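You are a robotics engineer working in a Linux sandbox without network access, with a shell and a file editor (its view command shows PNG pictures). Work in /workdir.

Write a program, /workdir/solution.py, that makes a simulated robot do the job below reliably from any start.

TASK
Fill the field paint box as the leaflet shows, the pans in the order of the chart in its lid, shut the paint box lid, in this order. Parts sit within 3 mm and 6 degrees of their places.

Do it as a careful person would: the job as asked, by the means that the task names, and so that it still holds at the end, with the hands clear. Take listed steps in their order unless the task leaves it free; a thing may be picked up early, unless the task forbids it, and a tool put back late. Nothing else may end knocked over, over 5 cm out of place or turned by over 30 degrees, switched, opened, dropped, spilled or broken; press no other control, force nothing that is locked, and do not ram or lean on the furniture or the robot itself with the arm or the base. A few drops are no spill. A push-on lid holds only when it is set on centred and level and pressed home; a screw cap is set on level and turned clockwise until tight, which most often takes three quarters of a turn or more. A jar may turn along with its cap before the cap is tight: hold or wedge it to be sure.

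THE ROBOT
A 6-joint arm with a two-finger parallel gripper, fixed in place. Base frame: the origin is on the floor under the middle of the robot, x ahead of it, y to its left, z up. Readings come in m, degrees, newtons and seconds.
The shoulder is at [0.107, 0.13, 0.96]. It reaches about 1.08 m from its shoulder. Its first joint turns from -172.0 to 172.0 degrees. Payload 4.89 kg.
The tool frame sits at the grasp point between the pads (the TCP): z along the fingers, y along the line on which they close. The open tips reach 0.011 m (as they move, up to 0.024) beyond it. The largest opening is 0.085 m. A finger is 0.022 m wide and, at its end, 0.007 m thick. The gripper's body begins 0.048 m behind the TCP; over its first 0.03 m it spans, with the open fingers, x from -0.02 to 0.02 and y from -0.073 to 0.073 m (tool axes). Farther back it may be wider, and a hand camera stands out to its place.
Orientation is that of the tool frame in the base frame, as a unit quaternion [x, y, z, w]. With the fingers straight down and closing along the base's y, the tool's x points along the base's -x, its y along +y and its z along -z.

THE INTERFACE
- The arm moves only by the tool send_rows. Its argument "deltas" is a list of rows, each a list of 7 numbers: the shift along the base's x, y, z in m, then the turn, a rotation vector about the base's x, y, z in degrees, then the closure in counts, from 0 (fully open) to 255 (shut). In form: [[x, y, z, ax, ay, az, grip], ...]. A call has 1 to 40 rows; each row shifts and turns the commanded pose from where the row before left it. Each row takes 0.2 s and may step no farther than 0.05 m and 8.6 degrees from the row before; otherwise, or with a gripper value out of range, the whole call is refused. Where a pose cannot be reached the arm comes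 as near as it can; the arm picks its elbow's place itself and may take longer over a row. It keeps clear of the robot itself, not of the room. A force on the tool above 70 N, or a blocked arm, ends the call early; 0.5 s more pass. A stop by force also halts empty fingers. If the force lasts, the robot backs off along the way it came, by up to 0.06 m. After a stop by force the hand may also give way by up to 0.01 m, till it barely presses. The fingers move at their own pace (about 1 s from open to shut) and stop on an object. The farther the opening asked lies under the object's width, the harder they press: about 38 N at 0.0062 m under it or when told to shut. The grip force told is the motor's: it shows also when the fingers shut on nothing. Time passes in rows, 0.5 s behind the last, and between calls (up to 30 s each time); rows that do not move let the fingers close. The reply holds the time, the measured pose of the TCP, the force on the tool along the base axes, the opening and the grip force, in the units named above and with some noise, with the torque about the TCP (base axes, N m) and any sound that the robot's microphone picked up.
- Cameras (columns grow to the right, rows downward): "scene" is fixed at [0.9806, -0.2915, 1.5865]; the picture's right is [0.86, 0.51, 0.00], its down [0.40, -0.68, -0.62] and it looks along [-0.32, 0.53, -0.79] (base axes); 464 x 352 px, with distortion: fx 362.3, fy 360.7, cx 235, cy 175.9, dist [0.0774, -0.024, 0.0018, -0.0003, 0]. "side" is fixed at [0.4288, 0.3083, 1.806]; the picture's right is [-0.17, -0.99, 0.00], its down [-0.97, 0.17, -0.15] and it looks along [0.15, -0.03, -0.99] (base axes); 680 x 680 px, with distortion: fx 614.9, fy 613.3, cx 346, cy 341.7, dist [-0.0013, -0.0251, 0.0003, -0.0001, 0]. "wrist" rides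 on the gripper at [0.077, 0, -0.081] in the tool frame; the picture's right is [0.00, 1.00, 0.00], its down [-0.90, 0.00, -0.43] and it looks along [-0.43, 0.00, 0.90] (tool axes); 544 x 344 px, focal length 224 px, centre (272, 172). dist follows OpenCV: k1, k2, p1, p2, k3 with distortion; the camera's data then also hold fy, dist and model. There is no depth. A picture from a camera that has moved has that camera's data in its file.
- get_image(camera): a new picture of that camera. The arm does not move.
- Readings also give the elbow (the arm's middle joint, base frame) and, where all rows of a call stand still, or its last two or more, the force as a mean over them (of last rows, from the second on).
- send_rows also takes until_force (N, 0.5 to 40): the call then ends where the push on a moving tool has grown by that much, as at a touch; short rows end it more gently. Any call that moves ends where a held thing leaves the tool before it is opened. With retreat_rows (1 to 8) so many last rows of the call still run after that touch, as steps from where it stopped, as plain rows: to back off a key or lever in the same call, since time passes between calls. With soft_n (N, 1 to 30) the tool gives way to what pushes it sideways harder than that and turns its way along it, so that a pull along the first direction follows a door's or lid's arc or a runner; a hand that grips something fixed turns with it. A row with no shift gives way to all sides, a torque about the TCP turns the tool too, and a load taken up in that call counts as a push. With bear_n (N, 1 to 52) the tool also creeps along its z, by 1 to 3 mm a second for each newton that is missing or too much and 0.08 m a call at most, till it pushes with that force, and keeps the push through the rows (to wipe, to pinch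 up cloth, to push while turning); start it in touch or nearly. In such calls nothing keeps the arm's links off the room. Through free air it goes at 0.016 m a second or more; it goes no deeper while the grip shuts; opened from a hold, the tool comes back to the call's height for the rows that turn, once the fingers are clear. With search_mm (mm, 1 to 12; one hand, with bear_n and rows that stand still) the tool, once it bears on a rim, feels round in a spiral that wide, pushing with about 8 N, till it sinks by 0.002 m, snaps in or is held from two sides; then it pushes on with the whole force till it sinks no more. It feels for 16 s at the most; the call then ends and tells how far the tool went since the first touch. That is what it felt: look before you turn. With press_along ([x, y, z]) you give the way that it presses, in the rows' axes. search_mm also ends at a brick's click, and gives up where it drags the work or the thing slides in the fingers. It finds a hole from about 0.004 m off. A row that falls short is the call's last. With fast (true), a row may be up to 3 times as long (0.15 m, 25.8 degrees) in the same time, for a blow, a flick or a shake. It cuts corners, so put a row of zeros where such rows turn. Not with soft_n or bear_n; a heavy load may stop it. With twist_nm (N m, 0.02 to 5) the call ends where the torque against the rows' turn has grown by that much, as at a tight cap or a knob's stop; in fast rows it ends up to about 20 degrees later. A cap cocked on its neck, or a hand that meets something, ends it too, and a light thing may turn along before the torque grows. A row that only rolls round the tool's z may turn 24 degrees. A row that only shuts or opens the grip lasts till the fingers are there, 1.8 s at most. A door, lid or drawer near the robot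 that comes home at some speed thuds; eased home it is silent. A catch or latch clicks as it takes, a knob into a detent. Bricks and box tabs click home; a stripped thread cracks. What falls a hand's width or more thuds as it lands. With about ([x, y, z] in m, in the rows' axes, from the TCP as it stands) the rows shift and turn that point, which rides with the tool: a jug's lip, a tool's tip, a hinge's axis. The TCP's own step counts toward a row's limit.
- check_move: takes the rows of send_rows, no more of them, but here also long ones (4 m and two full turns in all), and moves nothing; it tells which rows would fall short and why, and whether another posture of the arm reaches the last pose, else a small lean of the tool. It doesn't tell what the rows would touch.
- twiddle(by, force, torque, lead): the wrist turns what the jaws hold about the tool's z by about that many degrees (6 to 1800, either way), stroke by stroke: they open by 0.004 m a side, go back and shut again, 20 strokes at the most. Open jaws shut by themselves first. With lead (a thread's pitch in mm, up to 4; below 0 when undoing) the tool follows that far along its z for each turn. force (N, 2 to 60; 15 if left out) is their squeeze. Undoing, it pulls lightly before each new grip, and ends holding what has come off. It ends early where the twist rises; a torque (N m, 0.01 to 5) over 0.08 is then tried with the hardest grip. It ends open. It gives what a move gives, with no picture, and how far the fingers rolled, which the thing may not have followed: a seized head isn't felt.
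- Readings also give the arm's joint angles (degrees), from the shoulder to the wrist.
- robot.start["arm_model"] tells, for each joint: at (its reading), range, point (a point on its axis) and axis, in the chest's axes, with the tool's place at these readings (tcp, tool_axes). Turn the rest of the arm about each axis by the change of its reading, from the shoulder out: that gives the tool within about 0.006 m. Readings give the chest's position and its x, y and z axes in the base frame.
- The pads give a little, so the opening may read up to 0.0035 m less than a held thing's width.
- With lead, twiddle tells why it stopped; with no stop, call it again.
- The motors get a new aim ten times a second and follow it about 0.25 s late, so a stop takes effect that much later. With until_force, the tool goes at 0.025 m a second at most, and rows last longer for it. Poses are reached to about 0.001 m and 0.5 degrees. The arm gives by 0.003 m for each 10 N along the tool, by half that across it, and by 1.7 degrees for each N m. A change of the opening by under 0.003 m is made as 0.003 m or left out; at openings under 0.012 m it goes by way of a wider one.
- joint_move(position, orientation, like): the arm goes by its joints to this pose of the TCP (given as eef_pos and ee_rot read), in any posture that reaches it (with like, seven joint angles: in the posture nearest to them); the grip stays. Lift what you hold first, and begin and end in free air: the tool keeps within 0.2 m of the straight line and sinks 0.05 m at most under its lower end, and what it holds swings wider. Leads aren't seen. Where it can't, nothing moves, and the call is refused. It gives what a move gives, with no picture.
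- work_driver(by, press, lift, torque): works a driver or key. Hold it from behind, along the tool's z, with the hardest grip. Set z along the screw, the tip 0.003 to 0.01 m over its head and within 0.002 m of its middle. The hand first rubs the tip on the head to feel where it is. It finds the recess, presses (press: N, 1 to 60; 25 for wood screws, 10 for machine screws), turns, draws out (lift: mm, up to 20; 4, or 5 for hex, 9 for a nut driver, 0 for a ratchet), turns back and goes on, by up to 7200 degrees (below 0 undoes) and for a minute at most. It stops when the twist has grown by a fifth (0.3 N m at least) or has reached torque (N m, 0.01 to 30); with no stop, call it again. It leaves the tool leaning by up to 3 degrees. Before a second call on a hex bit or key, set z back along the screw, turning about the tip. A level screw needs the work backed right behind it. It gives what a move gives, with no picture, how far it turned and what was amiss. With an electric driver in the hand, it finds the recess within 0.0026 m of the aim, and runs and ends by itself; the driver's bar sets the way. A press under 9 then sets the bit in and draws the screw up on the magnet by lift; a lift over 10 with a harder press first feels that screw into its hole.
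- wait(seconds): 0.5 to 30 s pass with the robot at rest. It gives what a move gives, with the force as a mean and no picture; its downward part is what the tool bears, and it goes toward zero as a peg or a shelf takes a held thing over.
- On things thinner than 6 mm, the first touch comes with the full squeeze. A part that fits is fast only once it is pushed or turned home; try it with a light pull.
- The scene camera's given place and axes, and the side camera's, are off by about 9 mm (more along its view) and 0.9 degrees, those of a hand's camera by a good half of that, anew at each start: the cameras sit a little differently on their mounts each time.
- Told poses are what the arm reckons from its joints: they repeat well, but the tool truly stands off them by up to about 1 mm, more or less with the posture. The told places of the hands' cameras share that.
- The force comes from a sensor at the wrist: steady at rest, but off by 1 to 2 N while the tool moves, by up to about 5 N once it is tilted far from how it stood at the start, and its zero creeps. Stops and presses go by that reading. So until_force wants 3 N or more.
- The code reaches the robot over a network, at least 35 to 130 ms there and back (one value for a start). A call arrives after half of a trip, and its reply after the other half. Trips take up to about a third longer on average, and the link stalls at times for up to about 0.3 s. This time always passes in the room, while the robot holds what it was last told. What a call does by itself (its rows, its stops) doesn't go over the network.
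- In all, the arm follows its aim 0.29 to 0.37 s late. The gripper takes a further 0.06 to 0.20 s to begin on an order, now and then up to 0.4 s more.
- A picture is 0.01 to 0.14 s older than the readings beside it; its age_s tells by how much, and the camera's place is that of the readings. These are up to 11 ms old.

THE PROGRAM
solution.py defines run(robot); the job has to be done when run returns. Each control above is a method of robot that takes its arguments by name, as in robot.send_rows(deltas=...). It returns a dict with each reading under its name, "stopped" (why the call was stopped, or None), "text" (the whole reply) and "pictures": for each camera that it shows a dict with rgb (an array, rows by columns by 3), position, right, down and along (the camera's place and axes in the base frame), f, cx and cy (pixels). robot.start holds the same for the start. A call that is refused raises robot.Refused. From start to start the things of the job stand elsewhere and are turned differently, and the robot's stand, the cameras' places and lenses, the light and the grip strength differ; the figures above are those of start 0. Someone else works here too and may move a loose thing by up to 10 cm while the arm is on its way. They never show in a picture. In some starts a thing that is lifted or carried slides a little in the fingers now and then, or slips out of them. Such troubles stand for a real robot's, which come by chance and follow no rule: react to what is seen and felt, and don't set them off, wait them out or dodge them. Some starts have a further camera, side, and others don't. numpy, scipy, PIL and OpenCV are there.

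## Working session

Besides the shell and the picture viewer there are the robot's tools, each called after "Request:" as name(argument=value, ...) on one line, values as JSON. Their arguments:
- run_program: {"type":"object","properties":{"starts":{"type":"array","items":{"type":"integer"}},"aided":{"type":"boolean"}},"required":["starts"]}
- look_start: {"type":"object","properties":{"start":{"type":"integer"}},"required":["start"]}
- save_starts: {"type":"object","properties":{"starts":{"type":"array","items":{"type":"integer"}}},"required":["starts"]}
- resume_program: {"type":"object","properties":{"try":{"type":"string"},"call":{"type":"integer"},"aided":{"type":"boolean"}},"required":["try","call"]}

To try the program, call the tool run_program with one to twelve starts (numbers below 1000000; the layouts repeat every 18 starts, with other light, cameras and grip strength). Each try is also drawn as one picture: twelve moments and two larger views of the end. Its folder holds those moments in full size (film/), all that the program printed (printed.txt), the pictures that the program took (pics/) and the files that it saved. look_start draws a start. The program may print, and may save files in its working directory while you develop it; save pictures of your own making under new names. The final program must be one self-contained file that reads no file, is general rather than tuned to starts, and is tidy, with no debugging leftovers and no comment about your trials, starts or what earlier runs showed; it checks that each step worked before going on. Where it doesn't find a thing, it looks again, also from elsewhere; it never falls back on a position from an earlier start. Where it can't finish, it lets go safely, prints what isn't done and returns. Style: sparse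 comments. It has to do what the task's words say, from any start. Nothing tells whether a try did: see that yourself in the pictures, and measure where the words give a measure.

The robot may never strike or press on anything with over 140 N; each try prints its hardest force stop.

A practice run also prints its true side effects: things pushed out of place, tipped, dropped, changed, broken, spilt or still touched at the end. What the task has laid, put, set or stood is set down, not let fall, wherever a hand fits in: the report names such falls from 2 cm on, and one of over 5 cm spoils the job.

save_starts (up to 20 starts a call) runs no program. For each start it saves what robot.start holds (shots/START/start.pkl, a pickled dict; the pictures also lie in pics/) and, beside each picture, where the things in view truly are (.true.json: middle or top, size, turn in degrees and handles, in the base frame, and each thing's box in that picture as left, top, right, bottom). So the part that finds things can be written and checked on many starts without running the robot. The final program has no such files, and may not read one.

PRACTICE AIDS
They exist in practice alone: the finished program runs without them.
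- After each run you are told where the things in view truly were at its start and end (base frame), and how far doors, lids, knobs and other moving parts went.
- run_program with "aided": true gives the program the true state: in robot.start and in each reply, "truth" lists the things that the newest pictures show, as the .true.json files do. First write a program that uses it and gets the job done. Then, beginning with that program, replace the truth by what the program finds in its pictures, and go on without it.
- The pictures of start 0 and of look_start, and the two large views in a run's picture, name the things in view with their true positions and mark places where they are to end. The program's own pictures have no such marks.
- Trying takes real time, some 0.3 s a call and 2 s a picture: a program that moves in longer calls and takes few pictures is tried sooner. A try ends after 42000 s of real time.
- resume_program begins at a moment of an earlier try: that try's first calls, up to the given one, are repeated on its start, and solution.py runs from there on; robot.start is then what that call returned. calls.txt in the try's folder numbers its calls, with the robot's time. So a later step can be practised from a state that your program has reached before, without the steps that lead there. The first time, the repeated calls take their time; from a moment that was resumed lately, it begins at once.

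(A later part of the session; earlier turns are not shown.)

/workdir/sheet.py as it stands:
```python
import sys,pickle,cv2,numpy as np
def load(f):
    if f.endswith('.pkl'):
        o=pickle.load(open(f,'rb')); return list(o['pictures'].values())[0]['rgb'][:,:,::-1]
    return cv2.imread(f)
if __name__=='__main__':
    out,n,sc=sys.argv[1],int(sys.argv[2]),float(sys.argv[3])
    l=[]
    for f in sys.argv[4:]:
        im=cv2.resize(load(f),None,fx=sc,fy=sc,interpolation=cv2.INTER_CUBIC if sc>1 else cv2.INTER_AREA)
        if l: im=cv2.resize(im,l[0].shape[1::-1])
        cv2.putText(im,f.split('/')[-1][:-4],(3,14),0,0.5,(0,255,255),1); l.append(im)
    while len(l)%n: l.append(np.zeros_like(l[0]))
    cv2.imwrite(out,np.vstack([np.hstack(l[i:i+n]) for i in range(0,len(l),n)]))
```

View /workdir/v/a.png

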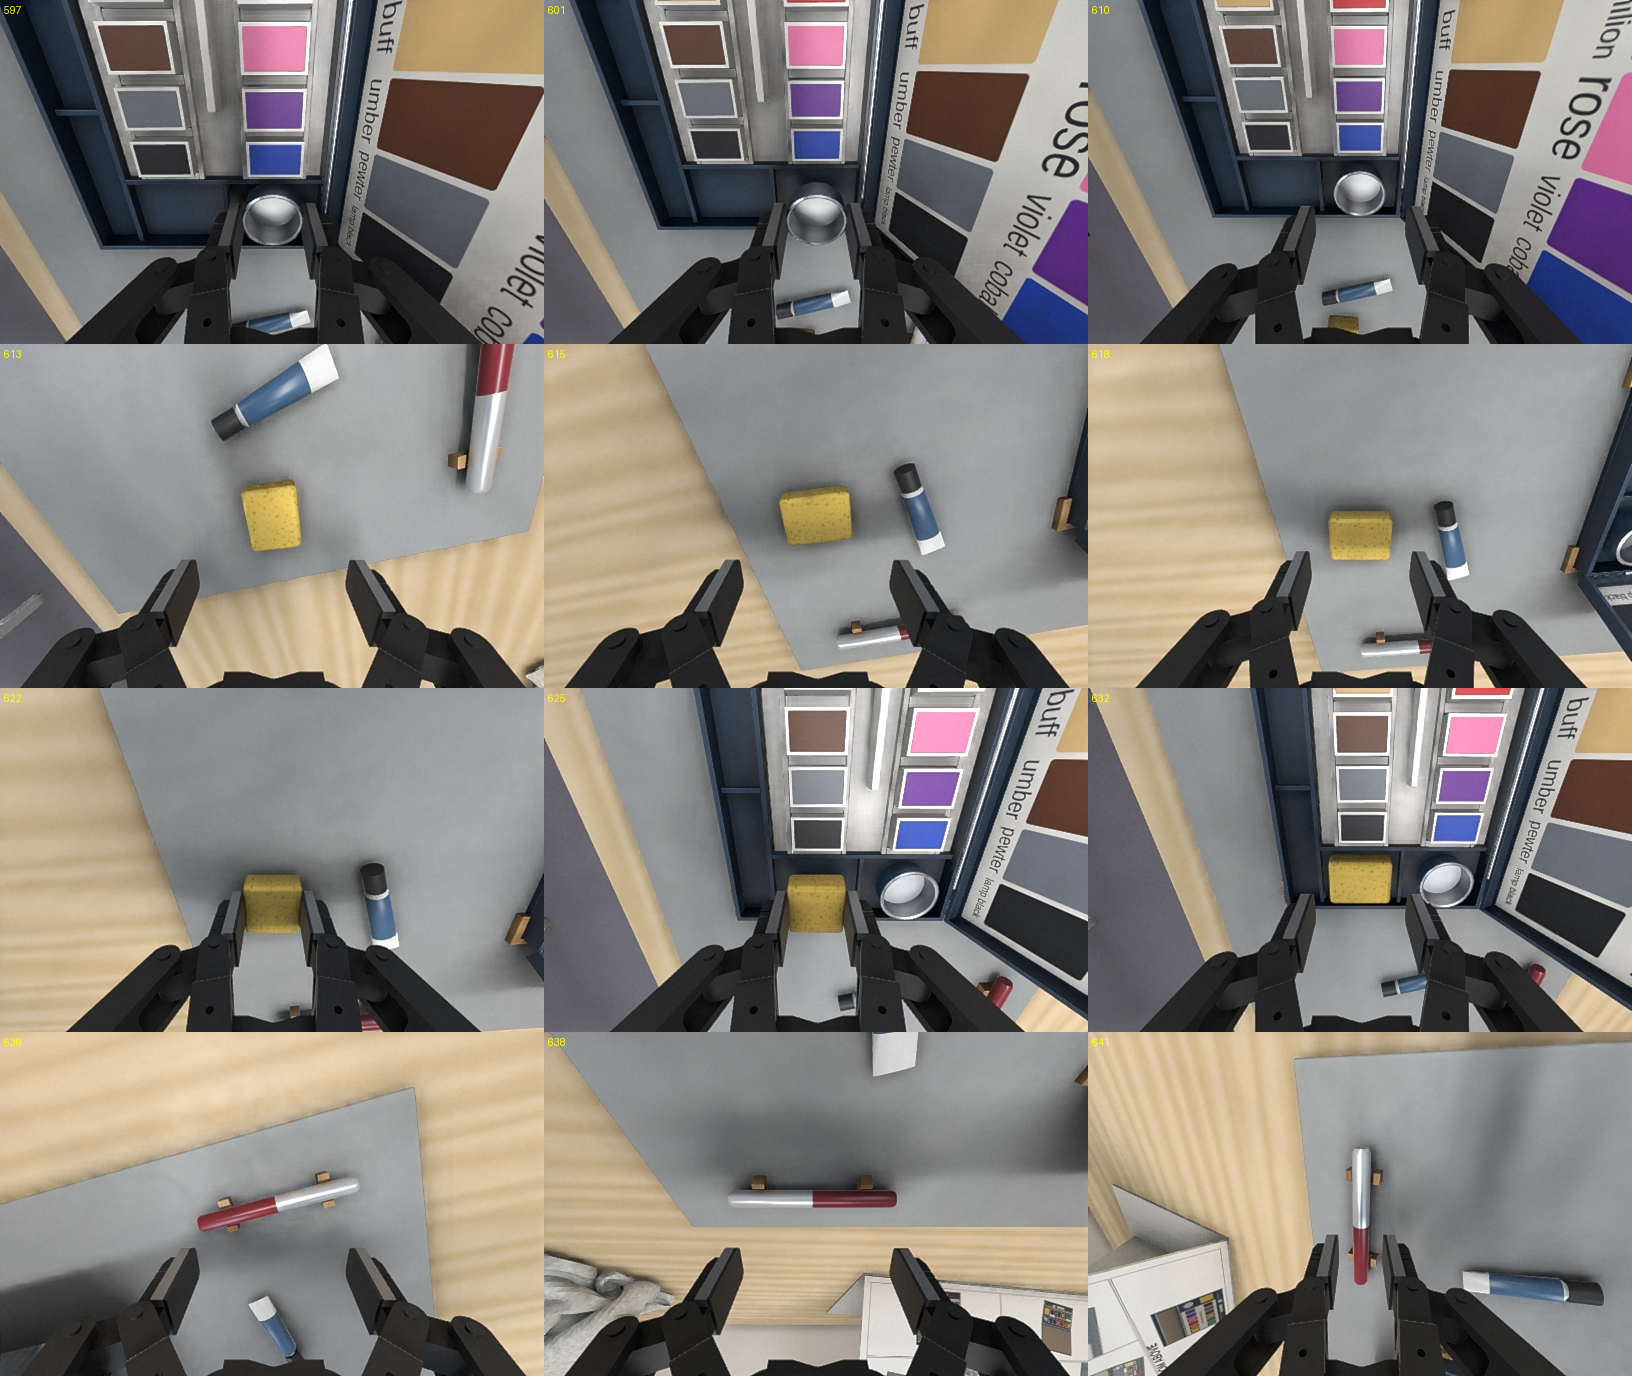

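```bash
cd /workdir && P=runs/025_start1009/pics; python3 sheet.py v/a.png 2 1.4 $P/695_wrist.png $P/722_wrist.png $P/726_wrist.png $P/735_wrist.png; tail -22 runs/025_start1009/calls.txt; ls runs/025_start1009/film
```

```text
689 1544.5 s send_rows
690 1546.2 s send_rows
691 1547.9 s send_rows
692 1549.7 s send_rows
693 1551.4 s send_rows
694 1553.2 s send_rows
695 1554.9 s send_rows
696 1556.6 s send_rows
697 1558.4 s send_rows
698 1560.3 s send_rows
699 1562.1 s send_rows
700 1563.8 s send_rows
701 1565.5 s send_rows
702 1567.3 s send_rows
703 1569.0 s send_rows
704 1570.8 s send_rows
705 1572.5 s send_rows
706 1574.3 s send_rows
707 1576.0 s send_rows
708 1577.8 s send_rows
709 1579.5 s send_rows
710 1581.4 s send_rows
00_0s.png
01_37s.png
02_114s.png
03_172s.png
04_247s.png
05_345s.png
06_554s.png
07_766s.png
08_954s.png
09_1116s.png
10_1372s.png
11_1581s.png
```

View /workdir/v/a.png

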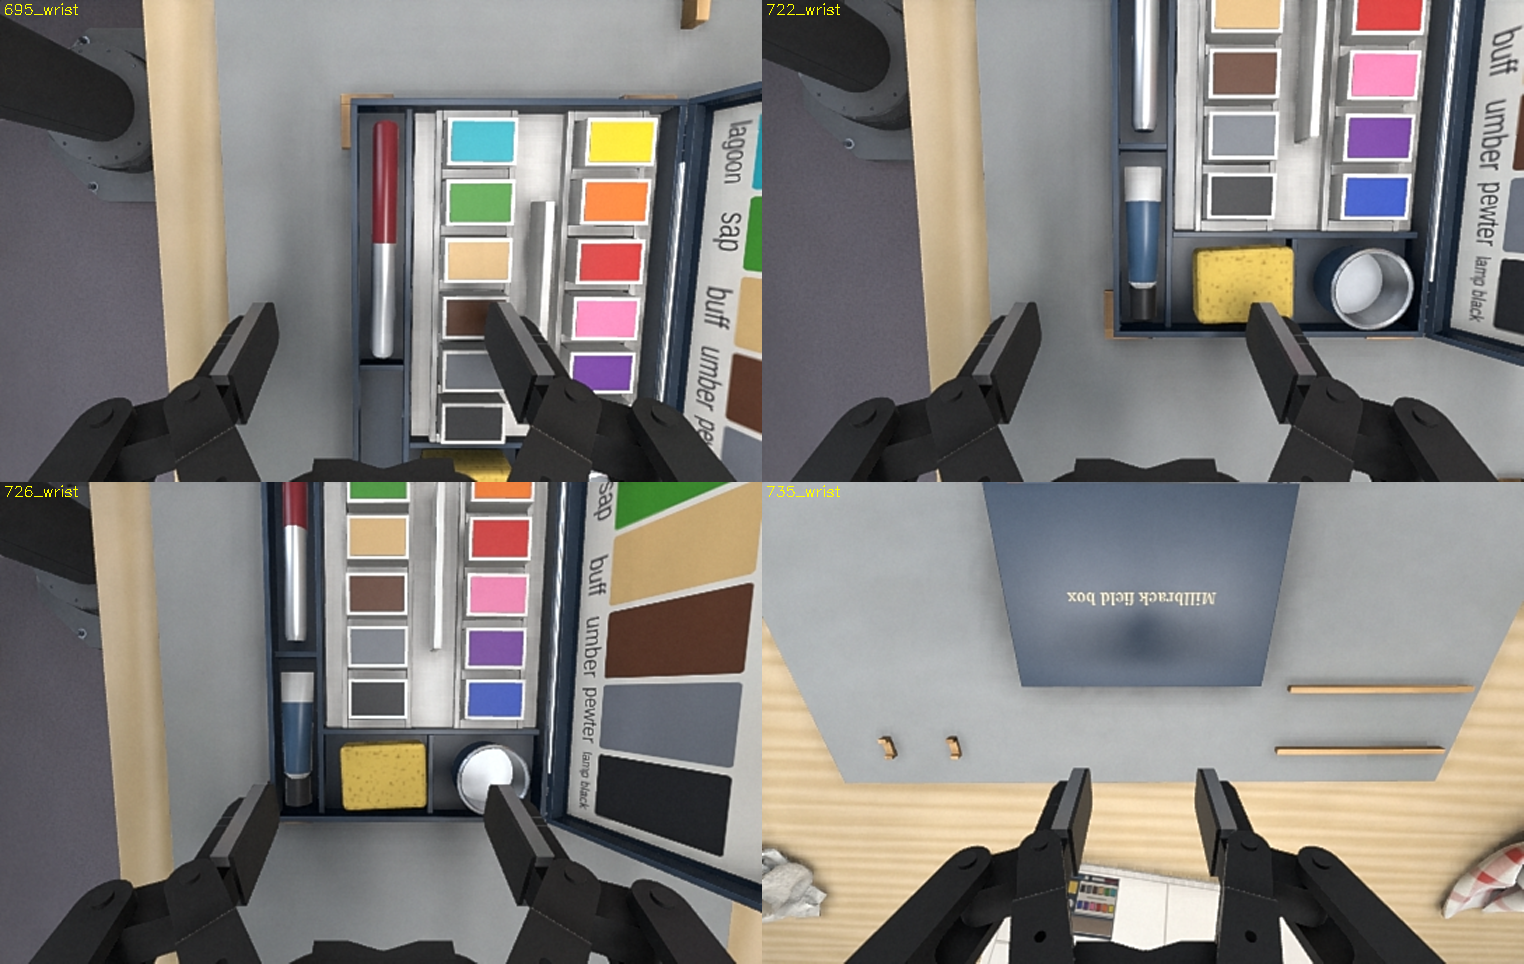

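```bash
cd /workdir && P=runs/025_start1009/pics; python3 sheet.py v/a.png 2 1.4 $P/648_wrist.png $P/708_wrist.png $P/711_wrist.png $P/724_wrist.png; cat src/p2_parts.py
```

```text
# ---------------------------------------------------------------- the parts

BOX_X, BOX_Y, BOX_TOP, WALL, BOX_FLOOR = 108.25, 74.25, 15.5, 3.0, 3.9
DIVIDER_TOP, DIVIDER_HALF = 10.5, 1.25
SIDE_DIVIDER, FRONT_DIVIDER, CUP_DIVIDER, TUBE_DIVIDER = 59.8, -47.9, 12.2, 18.5
LID_DEPTH, CHART_DEPTH, LID_OPEN = 11.0, 8.15, 115.0
SWATCH_HALF, SWATCH_PITCH = (15.05, 22.4), 33.1
SWATCHES = np.array([[(column - 2.5) * SWATCH_PITCH, -rise, CHART_DEPTH]
                     for rise in (109.1, 42.3) for column in range(6)])
CHART_PAPER = np.array([(x, -y, CHART_DEPTH) for x in range(-95, 96, 5) for y in (14, 69, 75, 81, 137)])

HOLDER_HALF = (80.7, 58.0)
PLATE, CELL_TOP, RIB_TOP, RIB_HALF = 2.3, 7.0, 17.8, (35.0, 2.0)
CELL_HALF, CELL_WALL, PITCH = (11.0, 16.0), 2.2, 26.15
CELLS = np.array([[(column - 2.5) * PITCH, y] for y in (30.0, -30.0) for column in range(6)])

PAN_HALF = np.array([10.0, 15.0, 6.0])
PAN_RIM = 1.5


def lid_pose(angle):
    """The lid's frame: on the hinge, and in line with the box's when shut."""
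    return shift(0, BOX_Y, BOX_TOP) @ turn(X, -angle)


def box_shape():
    ix, iy = BOX_X - WALL, BOX_Y - WALL
    walls = [Block.span((s * ix, s * BOX_X), (-BOX_Y, BOX_Y), (0, BOX_TOP)) for s in (-1, 1)]
    walls += [Block.span((-BOX_X, BOX_X), (s * iy, s * BOX_Y), (0, BOX_TOP)) for s in (-1, 1)]
    height, thick = (0, DIVIDER_TOP), np.array([-DIVIDER_HALF, DIVIDER_HALF])
    dividers = [
        Block.span((-ix, ix), FRONT_DIVIDER + thick, height),
        Block.span(SIDE_DIVIDER + thick, (FRONT_DIVIDER, iy), height),
        Block.span((SIDE_DIVIDER, ix), CUP_DIVIDER + thick, height),
        Block.span(TUBE_DIVIDER + thick, (-iy, FRONT_DIVIDER), height)]
    top = shift(z=BOX_TOP)
    edges = outline(top, BOX_X, BOX_Y, signed=False, step=6)[:3]
    edges += outline(top, ix, iy, signed=False, step=6)[:3]
    for d in dividers:
        sides = outline(d.T @ shift(z=d.half[2]), *d.half[:2], signed=False, step=6, trim=5)
        edges += sides[:2] if d.half[0] < d.half[1] else sides[2:]
    floor = Block.span((-BOX_X, BOX_X), (-BOX_Y, BOX_Y), (0, BOX_FLOOR))
    return Shape(edges, walls + dividers + [floor])


def lid_shape():
    ix, length, depth = BOX_X - WALL, 2 * BOX_Y, (0, LID_DEPTH)
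    blocks = [Block.span((-BOX_X, BOX_X), (-length, 0), (CHART_DEPTH, LID_DEPTH))]
    blocks += [Block.span((s * ix, s * BOX_X), (-length, 0), depth) for s in (-1, 1)]
    blocks += [Block.span((-BOX_X, BOX_X), ys, depth) for ys in ((-WALL, 0), (-length, WALL - length))]
    edges = [e for s in SWATCHES
             for e in outline(shift(*s) @ turn(X, 180), *SWATCH_HALF, bright=False, step=7, trim=4)]
    return Shape(edges, blocks)


def holder_shape():
    (hx, hy), (cx, cy) = HOLDER_HALF, CELL_HALF
    height = (0, CELL_TOP)
    blocks = [Block.span((-hx, hx), (-hy, hy), (0, PLATE)),
              Block(shift(z=RIB_TOP / 2), (*RIB_HALF, RIB_TOP / 2))]
    edges = outline(shift(z=PLATE), hx, hy, step=6)[2:]
    edges += outline(shift(z=RIB_TOP), *RIB_HALF, signed=False, step=5)[2:]
    for x, y in CELLS:
        edges += outline(shift(x, y, CELL_TOP), cx, cy, bright=False, step=5, trim=3)
    for y in CELLS[::6, 1]:
        edges += outline(shift(0, y, CELL_TOP), 3 * PITCH + 2, cy + CELL_WALL, step=6, trim=3)
        blocks += [Block.span((-hx, hx), (y + s * cy, y + s * (cy + CELL_WALL)), height) for s in (-1, 1)]
        blocks += [Block.span((x - 2, x + 2), (y - cy, y + cy), height) for x in PITCH * np.arange(-3, 4)]
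    return Shape(edges, blocks)


def rod_shape(sections, eye, channel="white"):
    """The outline and the colour bands of a round rod along x, as seen from eye.

    A section gives x, two half widths, and the tone of the stretch after it:
    1 for brighter than the ground, -1 for darker, 0 to leave it out.
    """
    def point(section, angle):
        x, wide, high, _ = section
        angle = np.arctan2(eye[2] / high, eye[1] / wide) + np.radians(angle)
        return np.array([x, wide * np.cos(angle), high * np.sin(angle)])

    edges, facing = [], unit(eye)
    for i, section in enumerate(sections):
        before, tone = sections[i - 1][3], section[3]
        for side in (-90, 90) if tone else ():
            a, b = point(section, side), point(sections[i + 1], side)
            if norm(b - a) > 6:
                edges.append(edge(a, b, tone * np.sign(side) * unit(np.cross(X, eye)), facing, step=2.5))
        if tone != before:
            end_on = (i == 0 and eye[0] < section[0]) or (i == len(sections) - 1 and eye[0] > section[0])
            arc = [point(section, 180 * end_on + a) for a in (-45, -15, 15, 45)]
            edges += [edge(a, b, np.sign(before - tone) * X, facing, trim=0.7) for a, b in zip(arc, arc[1:])]
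    return Shape(edges, channel=channel, play=1.1)


def hull_edges(points, eye, signed=True):
    """The outline of a convex thing that is brighter than its ground, as seen from eye."""
    seen = apply(swing(eye, Z), points - eye)
    hull = points[cv2.convexHull(np.float32(1000 * seen[:, :2] / seen[:, 2:]), returnPoints=False)[:, 0]]
    edges = []
    for a, b in zip(hull, np.roll(hull, 1, 0)):
        out = unit(np.cross(b - a, eye))
        if norm(np.cross(b - a, unit(eye))) > 4:
            edges.append(edge(a, b, out * np.sign(out @ a), unit(eye), signed, 2.5, 1))
    return np.vstack(edges)


BOX, LID, HOLDER = box_shape(), lid_shape(), holder_shape()
RING = ring(1, 0, count=8)[:, :3]


# ---------------------------------------------------------------- the hand

PAD_HALF, PAD_THICK, PAD_LENGTH, WIDEST = 11.0, 7.5, 37.5, 85.0
HAND_BODY = [Block.span((-20, 20), (-43, 43), (-105, -48)),
             Block.span((-38, 38), (-38, 38), (-215, -100)),
             Block.span((-58, -28), (-19, 19), (-123, -84)),
             Block.span((35, 70), (-8, 8), (-130, -100)),
             Block.span((58, 108), (-25, 25), (-125, -74))]


def tip_reach(gap):
    """How far the finger tips stand out beyond the TCP."""
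    return np.sqrt(57.5 ** 2 - (gap / 2 - 5.5) ** 2) - 33.0


def corner_dip(pitch):
    """How much lower than its middle a pitched finger tip's corner is."""
    return PAD_HALF * abs(np.tan(np.radians(pitch)))


def finger_blocks(gap):
    h, tip = gap / 2, tip_reach(gap)
    heel = np.array([0, h + 26, tip - 52])
    knuckle = np.array([0, 58.0 + 0.06 * gap, -68 - 0.2 * gap])
    blocks = []
    for s in (-1, 1):
        side = np.array([1, s, 1])
        bar = unit((heel - knuckle) * side)
        blocks += [
            Block.span((-PAD_HALF, PAD_HALF), (s * h, s * (h + PAD_THICK)), (tip - PAD_LENGTH, tip)),
            Block.span((-8, 8), (s * h, s * (h + 13.5)), (tip - 45, tip - 6)),
            Block.span((-15, 15), (s * h, s * (h + 30)), (tip - 60, tip - 40)),
            Block(frame((heel + knuckle) * side / 2, X, np.cross(bar, X), bar),
                  (19, 7.5, norm(heel - knuckle) / 2 + 6))]
    return blocks
```

View /workdir/v/a.png

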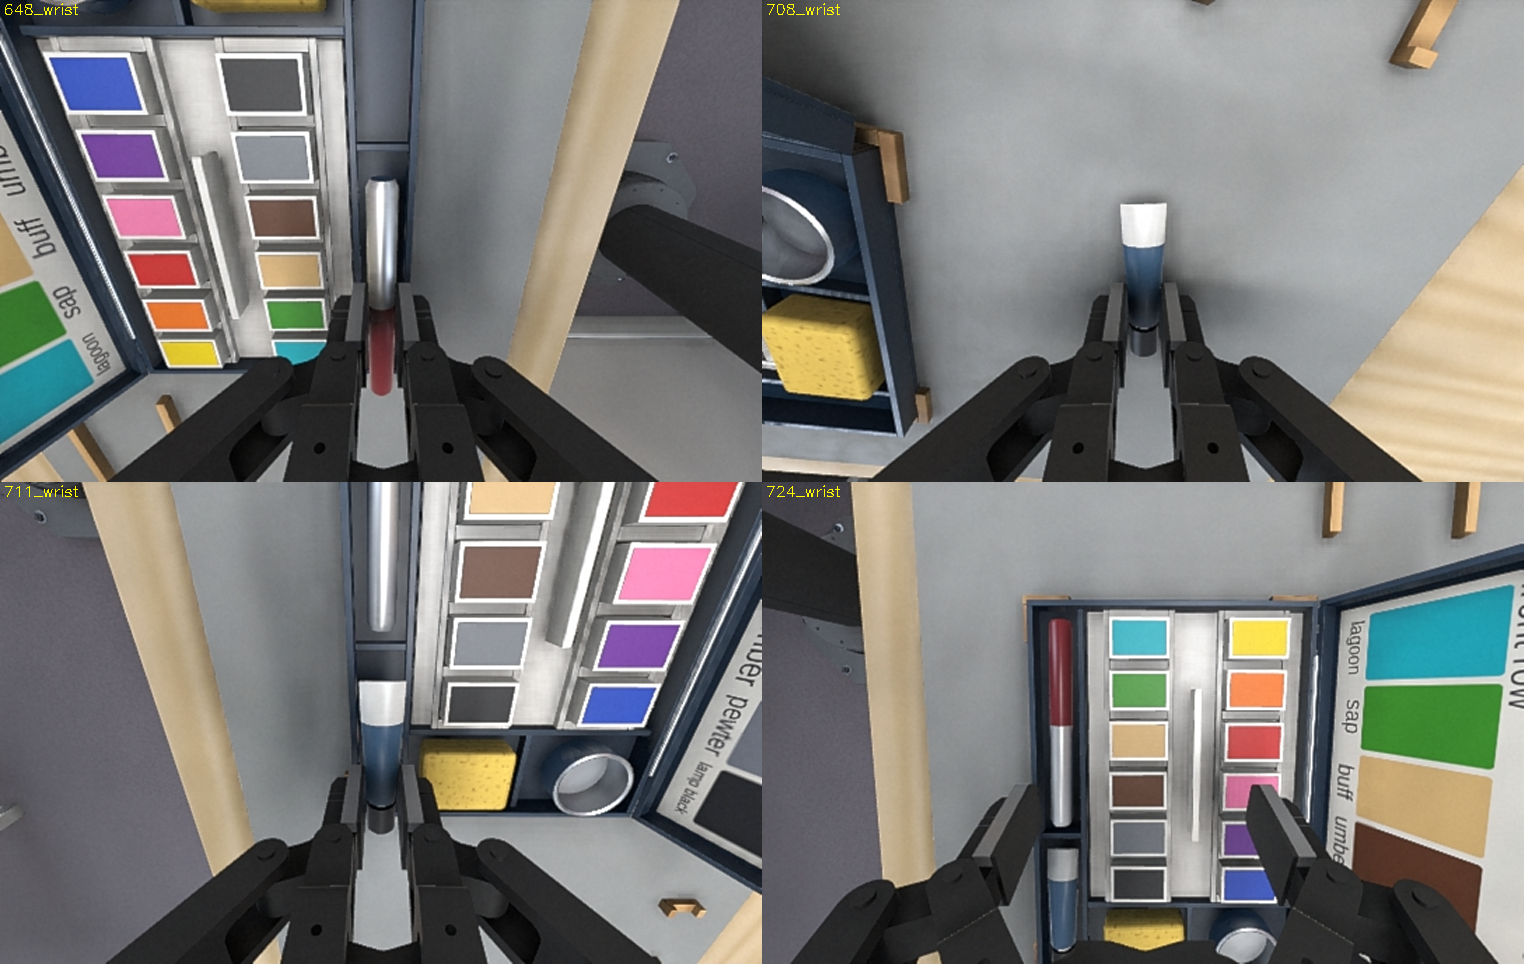

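```bash
cd /workdir && cat src/p6_plan.py; sed -n 1,243p src/p7_bench.py
```

```text
# ---------------------------------------------------------------- planning

CARRY_HEIGHT, AMPLE, TIGHTEST = 30.0, 7.0, 0.3
SIDE, NEAR, BEHIND = 225.0, -30.0, 215.0
DETOURS = [[], [(0, -60)]] + [[(s * SIDE, y) for y in ys] for s in (-1, 1)
                              for ys in ([NEAR], [BEHIND], [NEAR, BEHIND], [BEHIND, NEAR])]


class Planner:
    """Checks poses and routes against the blocks that obstacles() gives."""

    def __init__(self, arm, obstacles):
        self.arm, self.obstacles = arm, obstacles

    def room(self, poses, gap, load=(), skip=(), fingers=1.0, body=2.5):
        """For each pose, the least gap to an obstacle beyond the given margins."""
        poses, obstacles = np.reshape(poses, (-1, 4, 4)), self.obstacles(skip)
        links = self.arm.solve(poses)[3]
        gaps = [clearance(poses, [*finger_blocks(gap), *load], obstacles) - fingers,
                clearance(poses, HAND_BODY, obstacles) - body]
        gaps += [b.distance(links).min(1) - 72 for b in obstacles if b.half.max() > 60]
        return np.min(gaps, 0)

    def hover(self, T, height, gap, load=()):
        """T, raised until the fingers and their load are at that height or above."""
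        return shift(z=max(0.0, height - lowest(moved([*finger_blocks(gap), *load], T)))) @ T

    def routes(self, start, goal, gap, load):
        for height, detour in itertools.product((CARRY_HEIGHT, 38, 60, 100, 175, 240), DETOURS):
            a, b = self.hover(start, height, gap, load), self.hover(goal, height, gap, load)
            places = np.array([a[:3, 3], *[(x, y, max(a[2, 3], b[2, 3])) for x, y in detour], b[:3, 3]])
            legs = norm(np.diff(places, axis=0), axis=1)
            cost = legs.sum() + (8 if load else 1) * (a[2, 3] - start[2, 3] + b[2, 3] - goal[2, 3])
            turning = self.arm.glide([a, b])
            shares = np.cumsum(legs)[:-1] / max(legs.sum(), 1)
            for extra, parts in enumerate([shares, 0 * shares, 0 * shares + 1][:3 if detour else 1]):
                vias = [frame(p, *turning[min(int(k * len(turning)), len(turning) - 1), :3, :3].T) if k
                        else frame(p, *a[:3, :3].T) for p, k in zip(places[1:-1], parts)]
                yield cost + 20 * extra, [start, a, *[self.hover(v, height, gap, load) for v in vias], b, goal]
            if detour:
                vias = [frame(p, *a[:3, :3].T) for p in places[1:-1]]
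                vias += [frame(p, *b[:3, :3].T) for p in places[-2:-1]]
                yield cost + 80, [start, a, *[self.hover(v, height, gap, load) for v in vias], b, goal]

    def within_reach(self, T):
        """T, drawn towards the robot as far as needed."""
        inwards = unit((apply(inv(self.arm.rig.work), self.arm.kinematics.shoulder) - T[:3, 3]) * (1, 1, 0))
        tries = np.array([shift(*d * inwards) @ T for d in range(0, 300, 10)])
        return tries[np.argmax(self.arm.solve(tries)[0] < 0.99)]

    def route(self, start, goal, gap, load=(), skip=()):
        """Waypoints from start to goal, or None."""
        lifts = [shift(z=z) @ start for z in (0, 3, 6, 12, 24)]
        *rooms, at_goal = self.room([*lifts, goal], gap, load, skip, 0, 0)
        if min(max(rooms), at_goal) <= TIGHTEST:
            return None
        k = np.argmax(np.greater(rooms, TIGHTEST))
        hand = gap, load, skip, min(AMPLE, rooms[k] - 0.5, at_goal - 0.5)
        way = self.plain_route(lifts[k], goal, *hand)
        if way is None:
            out, into = self.escape(lifts[k], *hand), self.escape(goal, *hand)
            if out and into and len(out + into) > 2:
                way = self.plain_route(out[-1], into[-1], *hand)
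                way = way and out[1:] + way + into[-2::-1]
        return way and [lifts[k]] * bool(k) + way

    def plain_route(self, start, goal, gap, load, skip, margin):
        """The shortest of the usual routes; away from its ends, it needs more than the margin."""
        def margins(poses):
            away = np.minimum(*[norm(poses[:, :3, 3] - T[:3, 3], axis=1) for T in (start, goal)])
            return np.clip(margin + 0.1 * (away - 30), margin, AMPLE)

        for _, way in sorted(self.routes(start, goal, gap, load), key=lambda r: r[0]):
            way = [start, *map(self.within_reach, way[1:-1]), goal]
            way = [b for a, b in zip(way, way[1:-1]) if not np.allclose(a, b) and not np.allclose(b, goal)] + [goal]
            paths = (self.arm.glide([start, *way], *step) for step in ((50, 30), (8, 4)))
            if all(self.passes(poses, gap, load, skip, margins(poses)) for poses in paths):
                return way
        return None

    def escape(self, T, gap, load, skip, margin):
        """Waypoints from T, behind the lid or far out, to the open part of the mat; or None."""
        def remoteness(P):
            aside = max(0, BOX_X + 90 - abs(P[0, 3]))
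            return aside + 0.5 * (P[1, 3] if aside < 30 else max(P[1, 3], 260))

        if T[1, 3] < BOX_Y:
            return [T]
        tip, steps = T @ shift(z=tip_reach(gap)), np.vstack([np.eye(6, dtype=int), -np.eye(6, dtype=int)])
        queue, ways = [(0.0, (0,) * 6)], {(0,) * 6: [T]}
        while queue and len(ways) < 9000:
            node = heapq.heappop(queue)[1]
            way = ways[node]
            if way[-1][1, 3] < BOX_Y:
                return self.straightened(way, gap, load, skip, margin)
            nodes = [n for n in map(tuple, node + steps) if n not in ways and 0 <= n[2] < 4]
            if nodes:
                poses = np.array([shift(*tip[:3, 3]) @ twist(np.multiply(n, (8, 8, 6, 4, 4, 5))) @ attitude(tip)
                                  @ shift(z=-tip_reach(gap)) for n in nodes])
                rooms = np.where(self.arm.reaches(poses, STRETCHED), self.room(poses, gap, load, skip, 0, 0), -9)
                for n, P, room in zip(nodes, poses, rooms):
                    ways[n] = way + [P]
                    if room > margin + 0.3:
                        heapq.heappush(queue, (remoteness(P) - 2 * min(room, 10) + 0.3 * len(way), n))
        return None

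    def straightened(self, way, gap, load, skip, margin):
        kept = [0]
        while kept[-1] < len(way) - 1:
            i = kept[-1]
            room = min(AMPLE, self.room(way[i:], gap, load, skip, 0, 0).min())
            kept.append(next((j for j in range(len(way) - 1, i + 1, -1) if self.passes(
                self.arm.glide([way[i], way[j]], 6, 3), gap, load, skip, max(margin, room - 0.5))), i + 1))
        return [way[i] for i in kept]

    def passes(self, poses, gap, load, skip, margin):
        stretch, _, roll, _ = self.arm.solve(poses)
        return (stretch.max() < STRETCHED + 0.0005 and abs(roll).max() < ROLL_LIMIT + 4
                and (self.room(poses, gap, load, skip, 0, 0) > margin).all())

    def course(self, goal, opening):
        """A route for the empty hand and the gap to go with, the present or the given one; or None."""
        arm = self.arm
        for gap in sorted({arm.opening, opening}):
            if gap == arm.opening or self.room(arm.aimed, gap)[0] > 1:
                way = self.route(arm.aimed, goal, gap)
                if way:
                    return way, gap
        return None

    def follow(self, way, gap, load=()):
        """Run along the waypoints, the slower the less room there is."""
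        arm, poses = self.arm, []
        for leg in zip([arm.aimed, *way], way):
            pace = np.clip(self.room(arm.glide(leg, 8, 4), gap, load, (), 0, 0).min() / (1.5 * AMPLE), 0.2, 1)
            poses += [*arm.glide(leg, pace * (25 if load else 40), pace * 8), leg[1], leg[1]]
        if not arm.send(poses):
            raise Trouble(f"a move was cut short ({arm.stopped})")

    def travel(self, goal, opening):
        """Bring the empty hand to goal and to that opening. Tells whether there was a way."""
        course = self.course(goal, opening)
        if course:
            self.arm.grip(course[1])
            self.follow(*course)
            self.arm.grip(opening)
        return bool(course)

    def viewpoints(self, target, distance, gap, screens, wish):
        """Tool poses that show the target in the middle of the picture, best first.

        wish rates the directions from the target to the camera, lower being better.
        """
        arm, poses, costs = self.arm, [], []
        roll_now = arm.solve(arm.aimed)[2][0]
        for yaw, pitch, far in itertools.product(range(0, 360, 15), (-20, -10, 0, 12, 24, 36), (1, 1.25, 1.6)):
            T = tool_pose((0, 0, 0), yaw, pitch)
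            camera = T @ arm.rig.mount
            poses.append(shift(*target - far * distance * camera[:3, 2] - camera[:3, 3]) @ T)
            costs.append(0.7 * abs(pitch) + 90 * (far - 1) + wish(-camera[:3, 2]))
        poses = np.array(poses)
        costs = np.array(costs) + 0.08 * abs(arm.solve(poses)[2] - roll_now)
        order = [i for i in np.argsort(costs) if arm.reaches(poses[i], 0.985)[0]]
        for i in order:
            eye = (poses[i] @ arm.rig.mount)[:3, 3]
            if not any(b.hides(target + 18 * RING, eye).any() for b in screens):
                if self.room(poses[i], gap, fingers=10, body=10)[0] > 0:
                    yield poses[i]



# ---------------------------------------------------------------- the work place

MAT_THICK, LEAFLET_LEAN = 11.0, 31.0
HIGH, USUAL_HEIGHT = 1100.0, 760.0
SURVEY = [(0, -90), (-200, -40), (-340, -60), (-310, 150), (-70, 200), (70, 200), (310, 150), (340, -60), (200, -40)]
BEHIND_LID = [(-80, 150), (0, 130), (80, 150)]
SEARCH = [(0, 0), (-170, -120), (-400, -120), (-400, 60), (-380, 230), (-200, 220), (-190, 60), (190, 60), (200, 220),
          (380, 230), (400, 60), (400, -120), (170, -120), (0, -150)]


def leaflet_block(T, xs):
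    return Block.span(xs, (0, 40), (0, 310)).moved(T @ shift(z=-MAT_THICK) @ turn(X, -LEAFLET_LEAN))


class Bench:
    """What is known of the work place, and the looking that keeps it up to date."""

    def __init__(self, arm):
        self.arm, self.plan = arm, Planner(arm, self.obstacles)
        self.box, self.lid_angle, self.chart = np.eye(4), LID_OPEN, None
        self.things, self.last_seen, self.falls, self.puzzling_views = [], {}, [], []
        # Until they have been seen, the mat and the leaflet are taken to be larger and nearer.
        self.mat = Block.span((-500, 500), (-250, 250), (-MAT_THICK, 0))
        self.leaflet = leaflet_block(shift(y=255), (-350, 350))
        self.fixtures = [Block.span((sx * (BOX_X - 20), sx * (BOX_X + 7)), (sy * BOX_Y, sy * (BOX_Y + 7)), (0, 9))
                         for sx in (-1, 1) for sy in (-1, 1)]
        self.fixtures += [Block.span((sx * BOX_X, sx * (BOX_X + 7)), (sy * (BOX_Y - 20), sy * BOX_Y), (0, 9))
                          for sx in (-1, 1) for sy in (-1, 1)]

    @property
    def lid(self):
        return self.box @ lid_pose(self.lid_angle)

    def screens(self):
        return [*moved(LID.blocks, self.lid), self.leaflet]

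    def obstacles(self, skip=()):
        blocks = [Block.span((-900, 900), (-900, 900), (-200, -MAT_THICK)), self.mat, *self.fixtures, *self.screens()]
        blocks += moved(BOX.blocks, self.box)
        return blocks + [b for t in self.things if t not in skip and not t.held for b in t.blocks()]

    def levels(self, point):
        """The heights of what a thing there may be lying on."""
        if max(abs(point[:2]) - (BOX_X, BOX_Y)) < 0:
            return [BOX_FLOOR, BOX_FLOOR + PLATE, BOX_FLOOR + CELL_TOP, BOX_TOP]
        beyond = max(abs(point[:2] - self.mat.T[:2, 3]) - self.mat.half[:2])
        return [0.0] * bool(beyond < 18) + [-MAT_THICK] * bool(beyond > -10)

    def get(self, kind, colour=None):
        return next((t for t in self.things if type(t) is kind and t.colour == colour), None)

    def seat(self, thing):
        """Where the thing belongs."""
        if type(thing) is Pan:
            return self.get(Holder).T @ shift(*CELLS[thing.colour], PLATE + thing.rise)
        return self.box @ thing.place

    def track(self, view, slack=(3, 3, 0.7, 0.05, 0.05, 2)):
        """Bring the poses of the box and of the holder in it up to date."""
        holder, camera = self.get(Holder), inv(view.pose)
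        hiding = [b.grown(2.0 * (t is not holder)) for t in self.things if t.stowed or t.held for b in t.blocks()]
        for start in (self.box, np.eye(4)):
            items = [(view, BOX, moved(hiding, inv(start))), (view, LID, moved(hiding, inv(self.lid)))]
            x, found = align(lambda x: [camera @ start @ twist(x) @ T for T in (np.eye(4), lid_pose(self.lid_angle))],
                             items, slack)
            log("track box", x, share(found[:1]), share(found[1:]), [len(f) for f in found])
            if share(found, 40) > 0.5:
                self.box = start @ twist(x)
                break
        if holder and holder.stowed:
            hiding = [b.grown(2.0) for t in self.things if t is not holder and (t.stowed or t.held) for b in t.blocks()]
            start = holder.T
            items = [(view, HOLDER, moved(hiding + moved(BOX.blocks, self.box), inv(start)))]
            x, found = align(lambda x: [camera @ start @ twist(x)], items, slack, (3, 2, 2))
            log("track holder", x, share(found), len(found[0]))
            if share(found, 40) > 0.5:
                holder.T = start @ twist(x)

    def look_at(self, target, distance, wish):
        """A view of the target, or None. wish rates the directions to the camera, lower being better."""
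        target = np.array(target, float)
        opening = 45.0 if abs(target[0]) < 150 and target[1] > BOX_Y else WIDEST
        for pose in itertools.islice(self.plan.viewpoints(target, distance, opening, self.screens(), wish), 6):
            if self.plan.travel(pose, opening):
                return self.arm.look()
        return None

    def survey(self, targets, distance, wish=lambda d: 0.8 * between(d, Z)):
        views = [self.look_at((x, y, 0), distance, wish) for x, y in targets]
        return [v for v in views if v is not None]

    def find_box(self):
        """Look from high up, first to where the scene camera points."""
        arm = self.arm
        scene = told_pose(arm.robot.start["pictures"]["scene"])
        aim = scene[:3, 3] + scene[:3, 2] * (USUAL_HEIGHT - scene[2, 3]) / scene[2, 2] - arm.kinematics.shoulder
        for aside, farther in itertools.product((0, 15, -15, 40, -40, 70, -70), (20, 150, -120)):
            yaw = bearing(aim) + aside
            out = np.clip(norm(aim[:2]) + farther, 350, 800) * turn(Z, yaw)[:2, 0]
            arm.move(shift(z=max(0, HIGH - arm.aimed[2, 3])) @ arm.aimed,
                     tool_pose((*arm.kinematics.shoulder[:2] + out, HIGH), yaw))
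            view = arm.look()
            box = spot_box(view)
            if box is not None:
                arm.rig.work = box
                return view
        raise Trouble("the paint box was not found")

    def measure_box(self):
        arm, views = self.arm, [self.find_box()]
        for yaw, pitch, distance in ((90, 25, 250), (45, 10, 270), (5, -8, 270), (90, -15, 270), (135, 10, 270),
                                     (175, -8, 270), (90, 5, 230)):
            T = tool_pose((0, 0, 0), yaw, pitch)
            camera = T @ arm.rig.mount
            T = shift(*np.array([0, 70, 50]) - distance * camera[:3, 2] - camera[:3, 3]) @ T
            if self.plan.travel(self.plan.within_reach(T), WIDEST):
                views.append(arm.look())
        self.lid_angle = calibrate(arm.rig, views)
        self.chart = read_chart(views, self.lid)
        return views

    def measure_ground(self, views):
        """The mat and the leaflet are where the wood of the table ends."""
        def wood(z):
            tops = [v.from_above(z, moved(LID.blocks, self.lid))["yellow"] for v in views]
            return np.fmax.reduce([np.where(t > 145, np.nan, t) for t in tops])

        xs, ys, top = GRID[0, :, 0], GRID[:, 0, 1], wood(0)
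        sides = []
        for ticks, band in ((xs, top[abs(ys) < 110]), (ys, top[:, abs(abs(xs) - 220) < 70].T)):
            bare = ndimage.uniform_filter1d(np.float32((band > 114).sum(0) > 0.6 * np.isfinite(band).sum(0)), 5) > 0.5
            sides.append([min(ticks[bare & (s * ticks > 100)], key=abs, default=s * 500) for s in (-1, 1)])
        self.mat = Block.span(*sides, (-MAT_THICK, 0))

        paper = ndimage.binary_opening((wood(-MAT_THICK) < 114) & (ys > sides[1][1] + 15)[:, None], np.ones((25, 9)))
        columns = np.flatnonzero(paper.any(0) & (abs(xs) < 400))
        if len(columns) > 150:
            foot = np.column_stack([xs[columns], ys[paper[:, columns].argmax(0)]])
            lines = [flat(*a, 0, bearing(b - a)) for a, b in zip(foot[::8], foot[100::8])]
            offsets = [apply(inv(T), np.pad(foot, ((0, 0), (0, 1)))) for T in lines]
            T, offset = max(zip(lines, offsets), key=lambda line: (abs(line[1][:, 1]) < 4).sum())
            along = offset[abs(offset[:, 1]) < 4, 0]
            self.leaflet = leaflet_block(T @ shift(y=-4), (min(along.min(), along.max() - 420) - 10,
                                                           max(along.max(), along.min() + 420) + 10))

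    def take_stock(self):
        views = self.measure_box()[:1] + self.survey(SURVEY, 280)
        self.measure_ground(views)
        self.observe(views[1:])
        for thing in self.things:
            T = flat(*thing.at[:2], 0, bearing(thing.T[:3, 0]))
            if type(thing) is Holder:
                self.fixtures.append(Block.span((-90, 90), (-48, 48), (0, max(1, thing.at[2] - 0.5))).moved(T))
            if type(thing) is Brush:
                self.fixtures += [Block.span((s * 29, s * 39), (-13, 13), (0, 13)).moved(T) for s in (-1, 1)]

    def plausible(self, thing):
        """Rules out look-alikes: the box's bays, the holder's cells, and what lies far from the mat."""
        holder = self.get(Holder)
        if type(thing) is Pan and thing.in_box and thing.upper_face:
            if all(norm((thing.at - fall)[:2]) > 80 for fall in self.falls):
                return False
        if holder and holder.stowed and type(thing) in (Pan, Cup):
            ray = thing.at - thing.eye
            behind = apply(inv(holder.T), thing.at + ray * (holder.at[2] + CELL_TOP - thing.at[2]) / ray[2])
            if max(abs(behind[:2]) - HOLDER_HALF) < 0:
                return thing.seen > 1 and thing.fit > 0.8 and thing.lowest > holder.at[2] + PLATE - 2
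        return self.mat.distance(thing.at) < 140 and apply(inv(self.leaflet.T), thing.at)[1] < 0

    def gone(self, thing, views):
        """Whether views that take in its place fail to show it."""
        screens = self.screens()
        views = [v for v in views if norm(v.eye - thing.at) < 330
                 and v.sees(thing.at + 1.1 * thing.half.max() * RING, screens).all()]
        return bool(views) and copy.copy(thing).refine(views, screens).fit < thing.sure - 0.2

    def observe(self, views, hints=()):
        """Bring the list of loose things up to date with these views."""
        screens = self.screens()
        for kind in KINDS:
            own = [t for t in self.things if type(t) is kind]
            stowed = [t for t in own if t.stowed]
            if stowed and kind is not Pan:
                continue
            masked = [b for t in self.things if type(t) not in (kind, Pan) and not (t.stowed and type(t) is Holder)
                      for b in t.blocks()]
            found = find(kind, views, screens, self.levels, masked, stowed, hints, self.plausible)
            for thing in found if kind is Pan else ():
                if thing.tone is not None:
                    misfit = norm(self.chart - thing.tone, axis=1)
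                    thing.colour = int(misfit.argmin()) if misfit.min() < 0.8 else -1
            kept = [t for t in own if not t.stowed and all(norm(t.at - f.at) > 16 for f in found)
                    and not self.gone(t, views)]
            things = list(stowed)
            for thing in sorted(found + kept, key=lambda t: -t.merit - 0.1 * (t in found and t.seen > 1)):
                unnamed = kind is Pan and thing.colour is None
                if thing.colour != -1 and (unnamed or all(t.colour != thing.colour for t in things)):
                    things.append(thing)
                    self.last_seen[kind, thing.colour] = thing.at
            spare = [t for t in things if kind is Pan and t.colour is None]
            spare = spare[len(CELLS) - len(things) + len(spare):]
            self.things = [t for t in self.things if type(t) is not kind] + [t for t in things if t not in spare]

    def candidate(self, kind, colour):
        """The thing asked for, or else a pan whose paint does not show."""
        unnamed = [t for t in self.things if type(t) is kind and t.colour is None]
        return self.get(kind, colour) or max(unnamed, key=lambda t: t.merit, default=None)

    def inspect(self, thing):
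        """Two close views from different sides. Gives the thing, if it is still there, and the views."""
        distance = max(150, 2.4 * thing.half.max())
        views, self.puzzling_views = self.puzzling_views, []
        for _ in range(2):
            earlier = [unit(v.eye - thing.at) for v in views]
            views += filter(None, [self.look_at(thing.at, distance, lambda d: thing.view_cost(d, earlier))])
        self.things.remove(thing)
        self.observe(views, [thing])
        near = [t for t in self.things if type(t) is type(thing) and not t.stowed and norm(t.at - thing.at) < 30]
        return min(near, key=lambda t: norm(t.at - thing.at), default=None), views

    def locate(self, kind, colour):
        """The candidate and close views of it. If it is missing, it is looked for ever more widely."""
        def aslant(direction):
            return abs(between(direction, Z) - 30)

        rounds = [([], 0)]
        if (kind, colour) in self.last_seen:
            x, y, _ = self.last_seen[kind, colour]
            rounds += [([(x, y), (x + 70, y), (x - 70, y)], 230)]
        rounds += [(BEHIND_LID, 200, aslant)] + [(SURVEY[i:i + 3], 260) for i in range(0, len(SURVEY), 3)]
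        rounds += [(SEARCH[i:i + 2], 200, aslant) for i in range(0, len(SEARCH), 2)]
        for sweep in rounds:
            self.observe(self.survey(*sweep))
            for _ in range(5):
                thing = self.candidate(kind, colour)
                if thing:
                    thing, views = self.inspect(thing)
                    log("==", kind.name, colour, thing and (thing.colour, thing.at, thing.fit, thing.seen, thing.level, between(thing.T[:3, 2], Z)))
                if thing and thing.colour in (colour, None):
                    return thing, views
        raise NotFound("it was not found")
```

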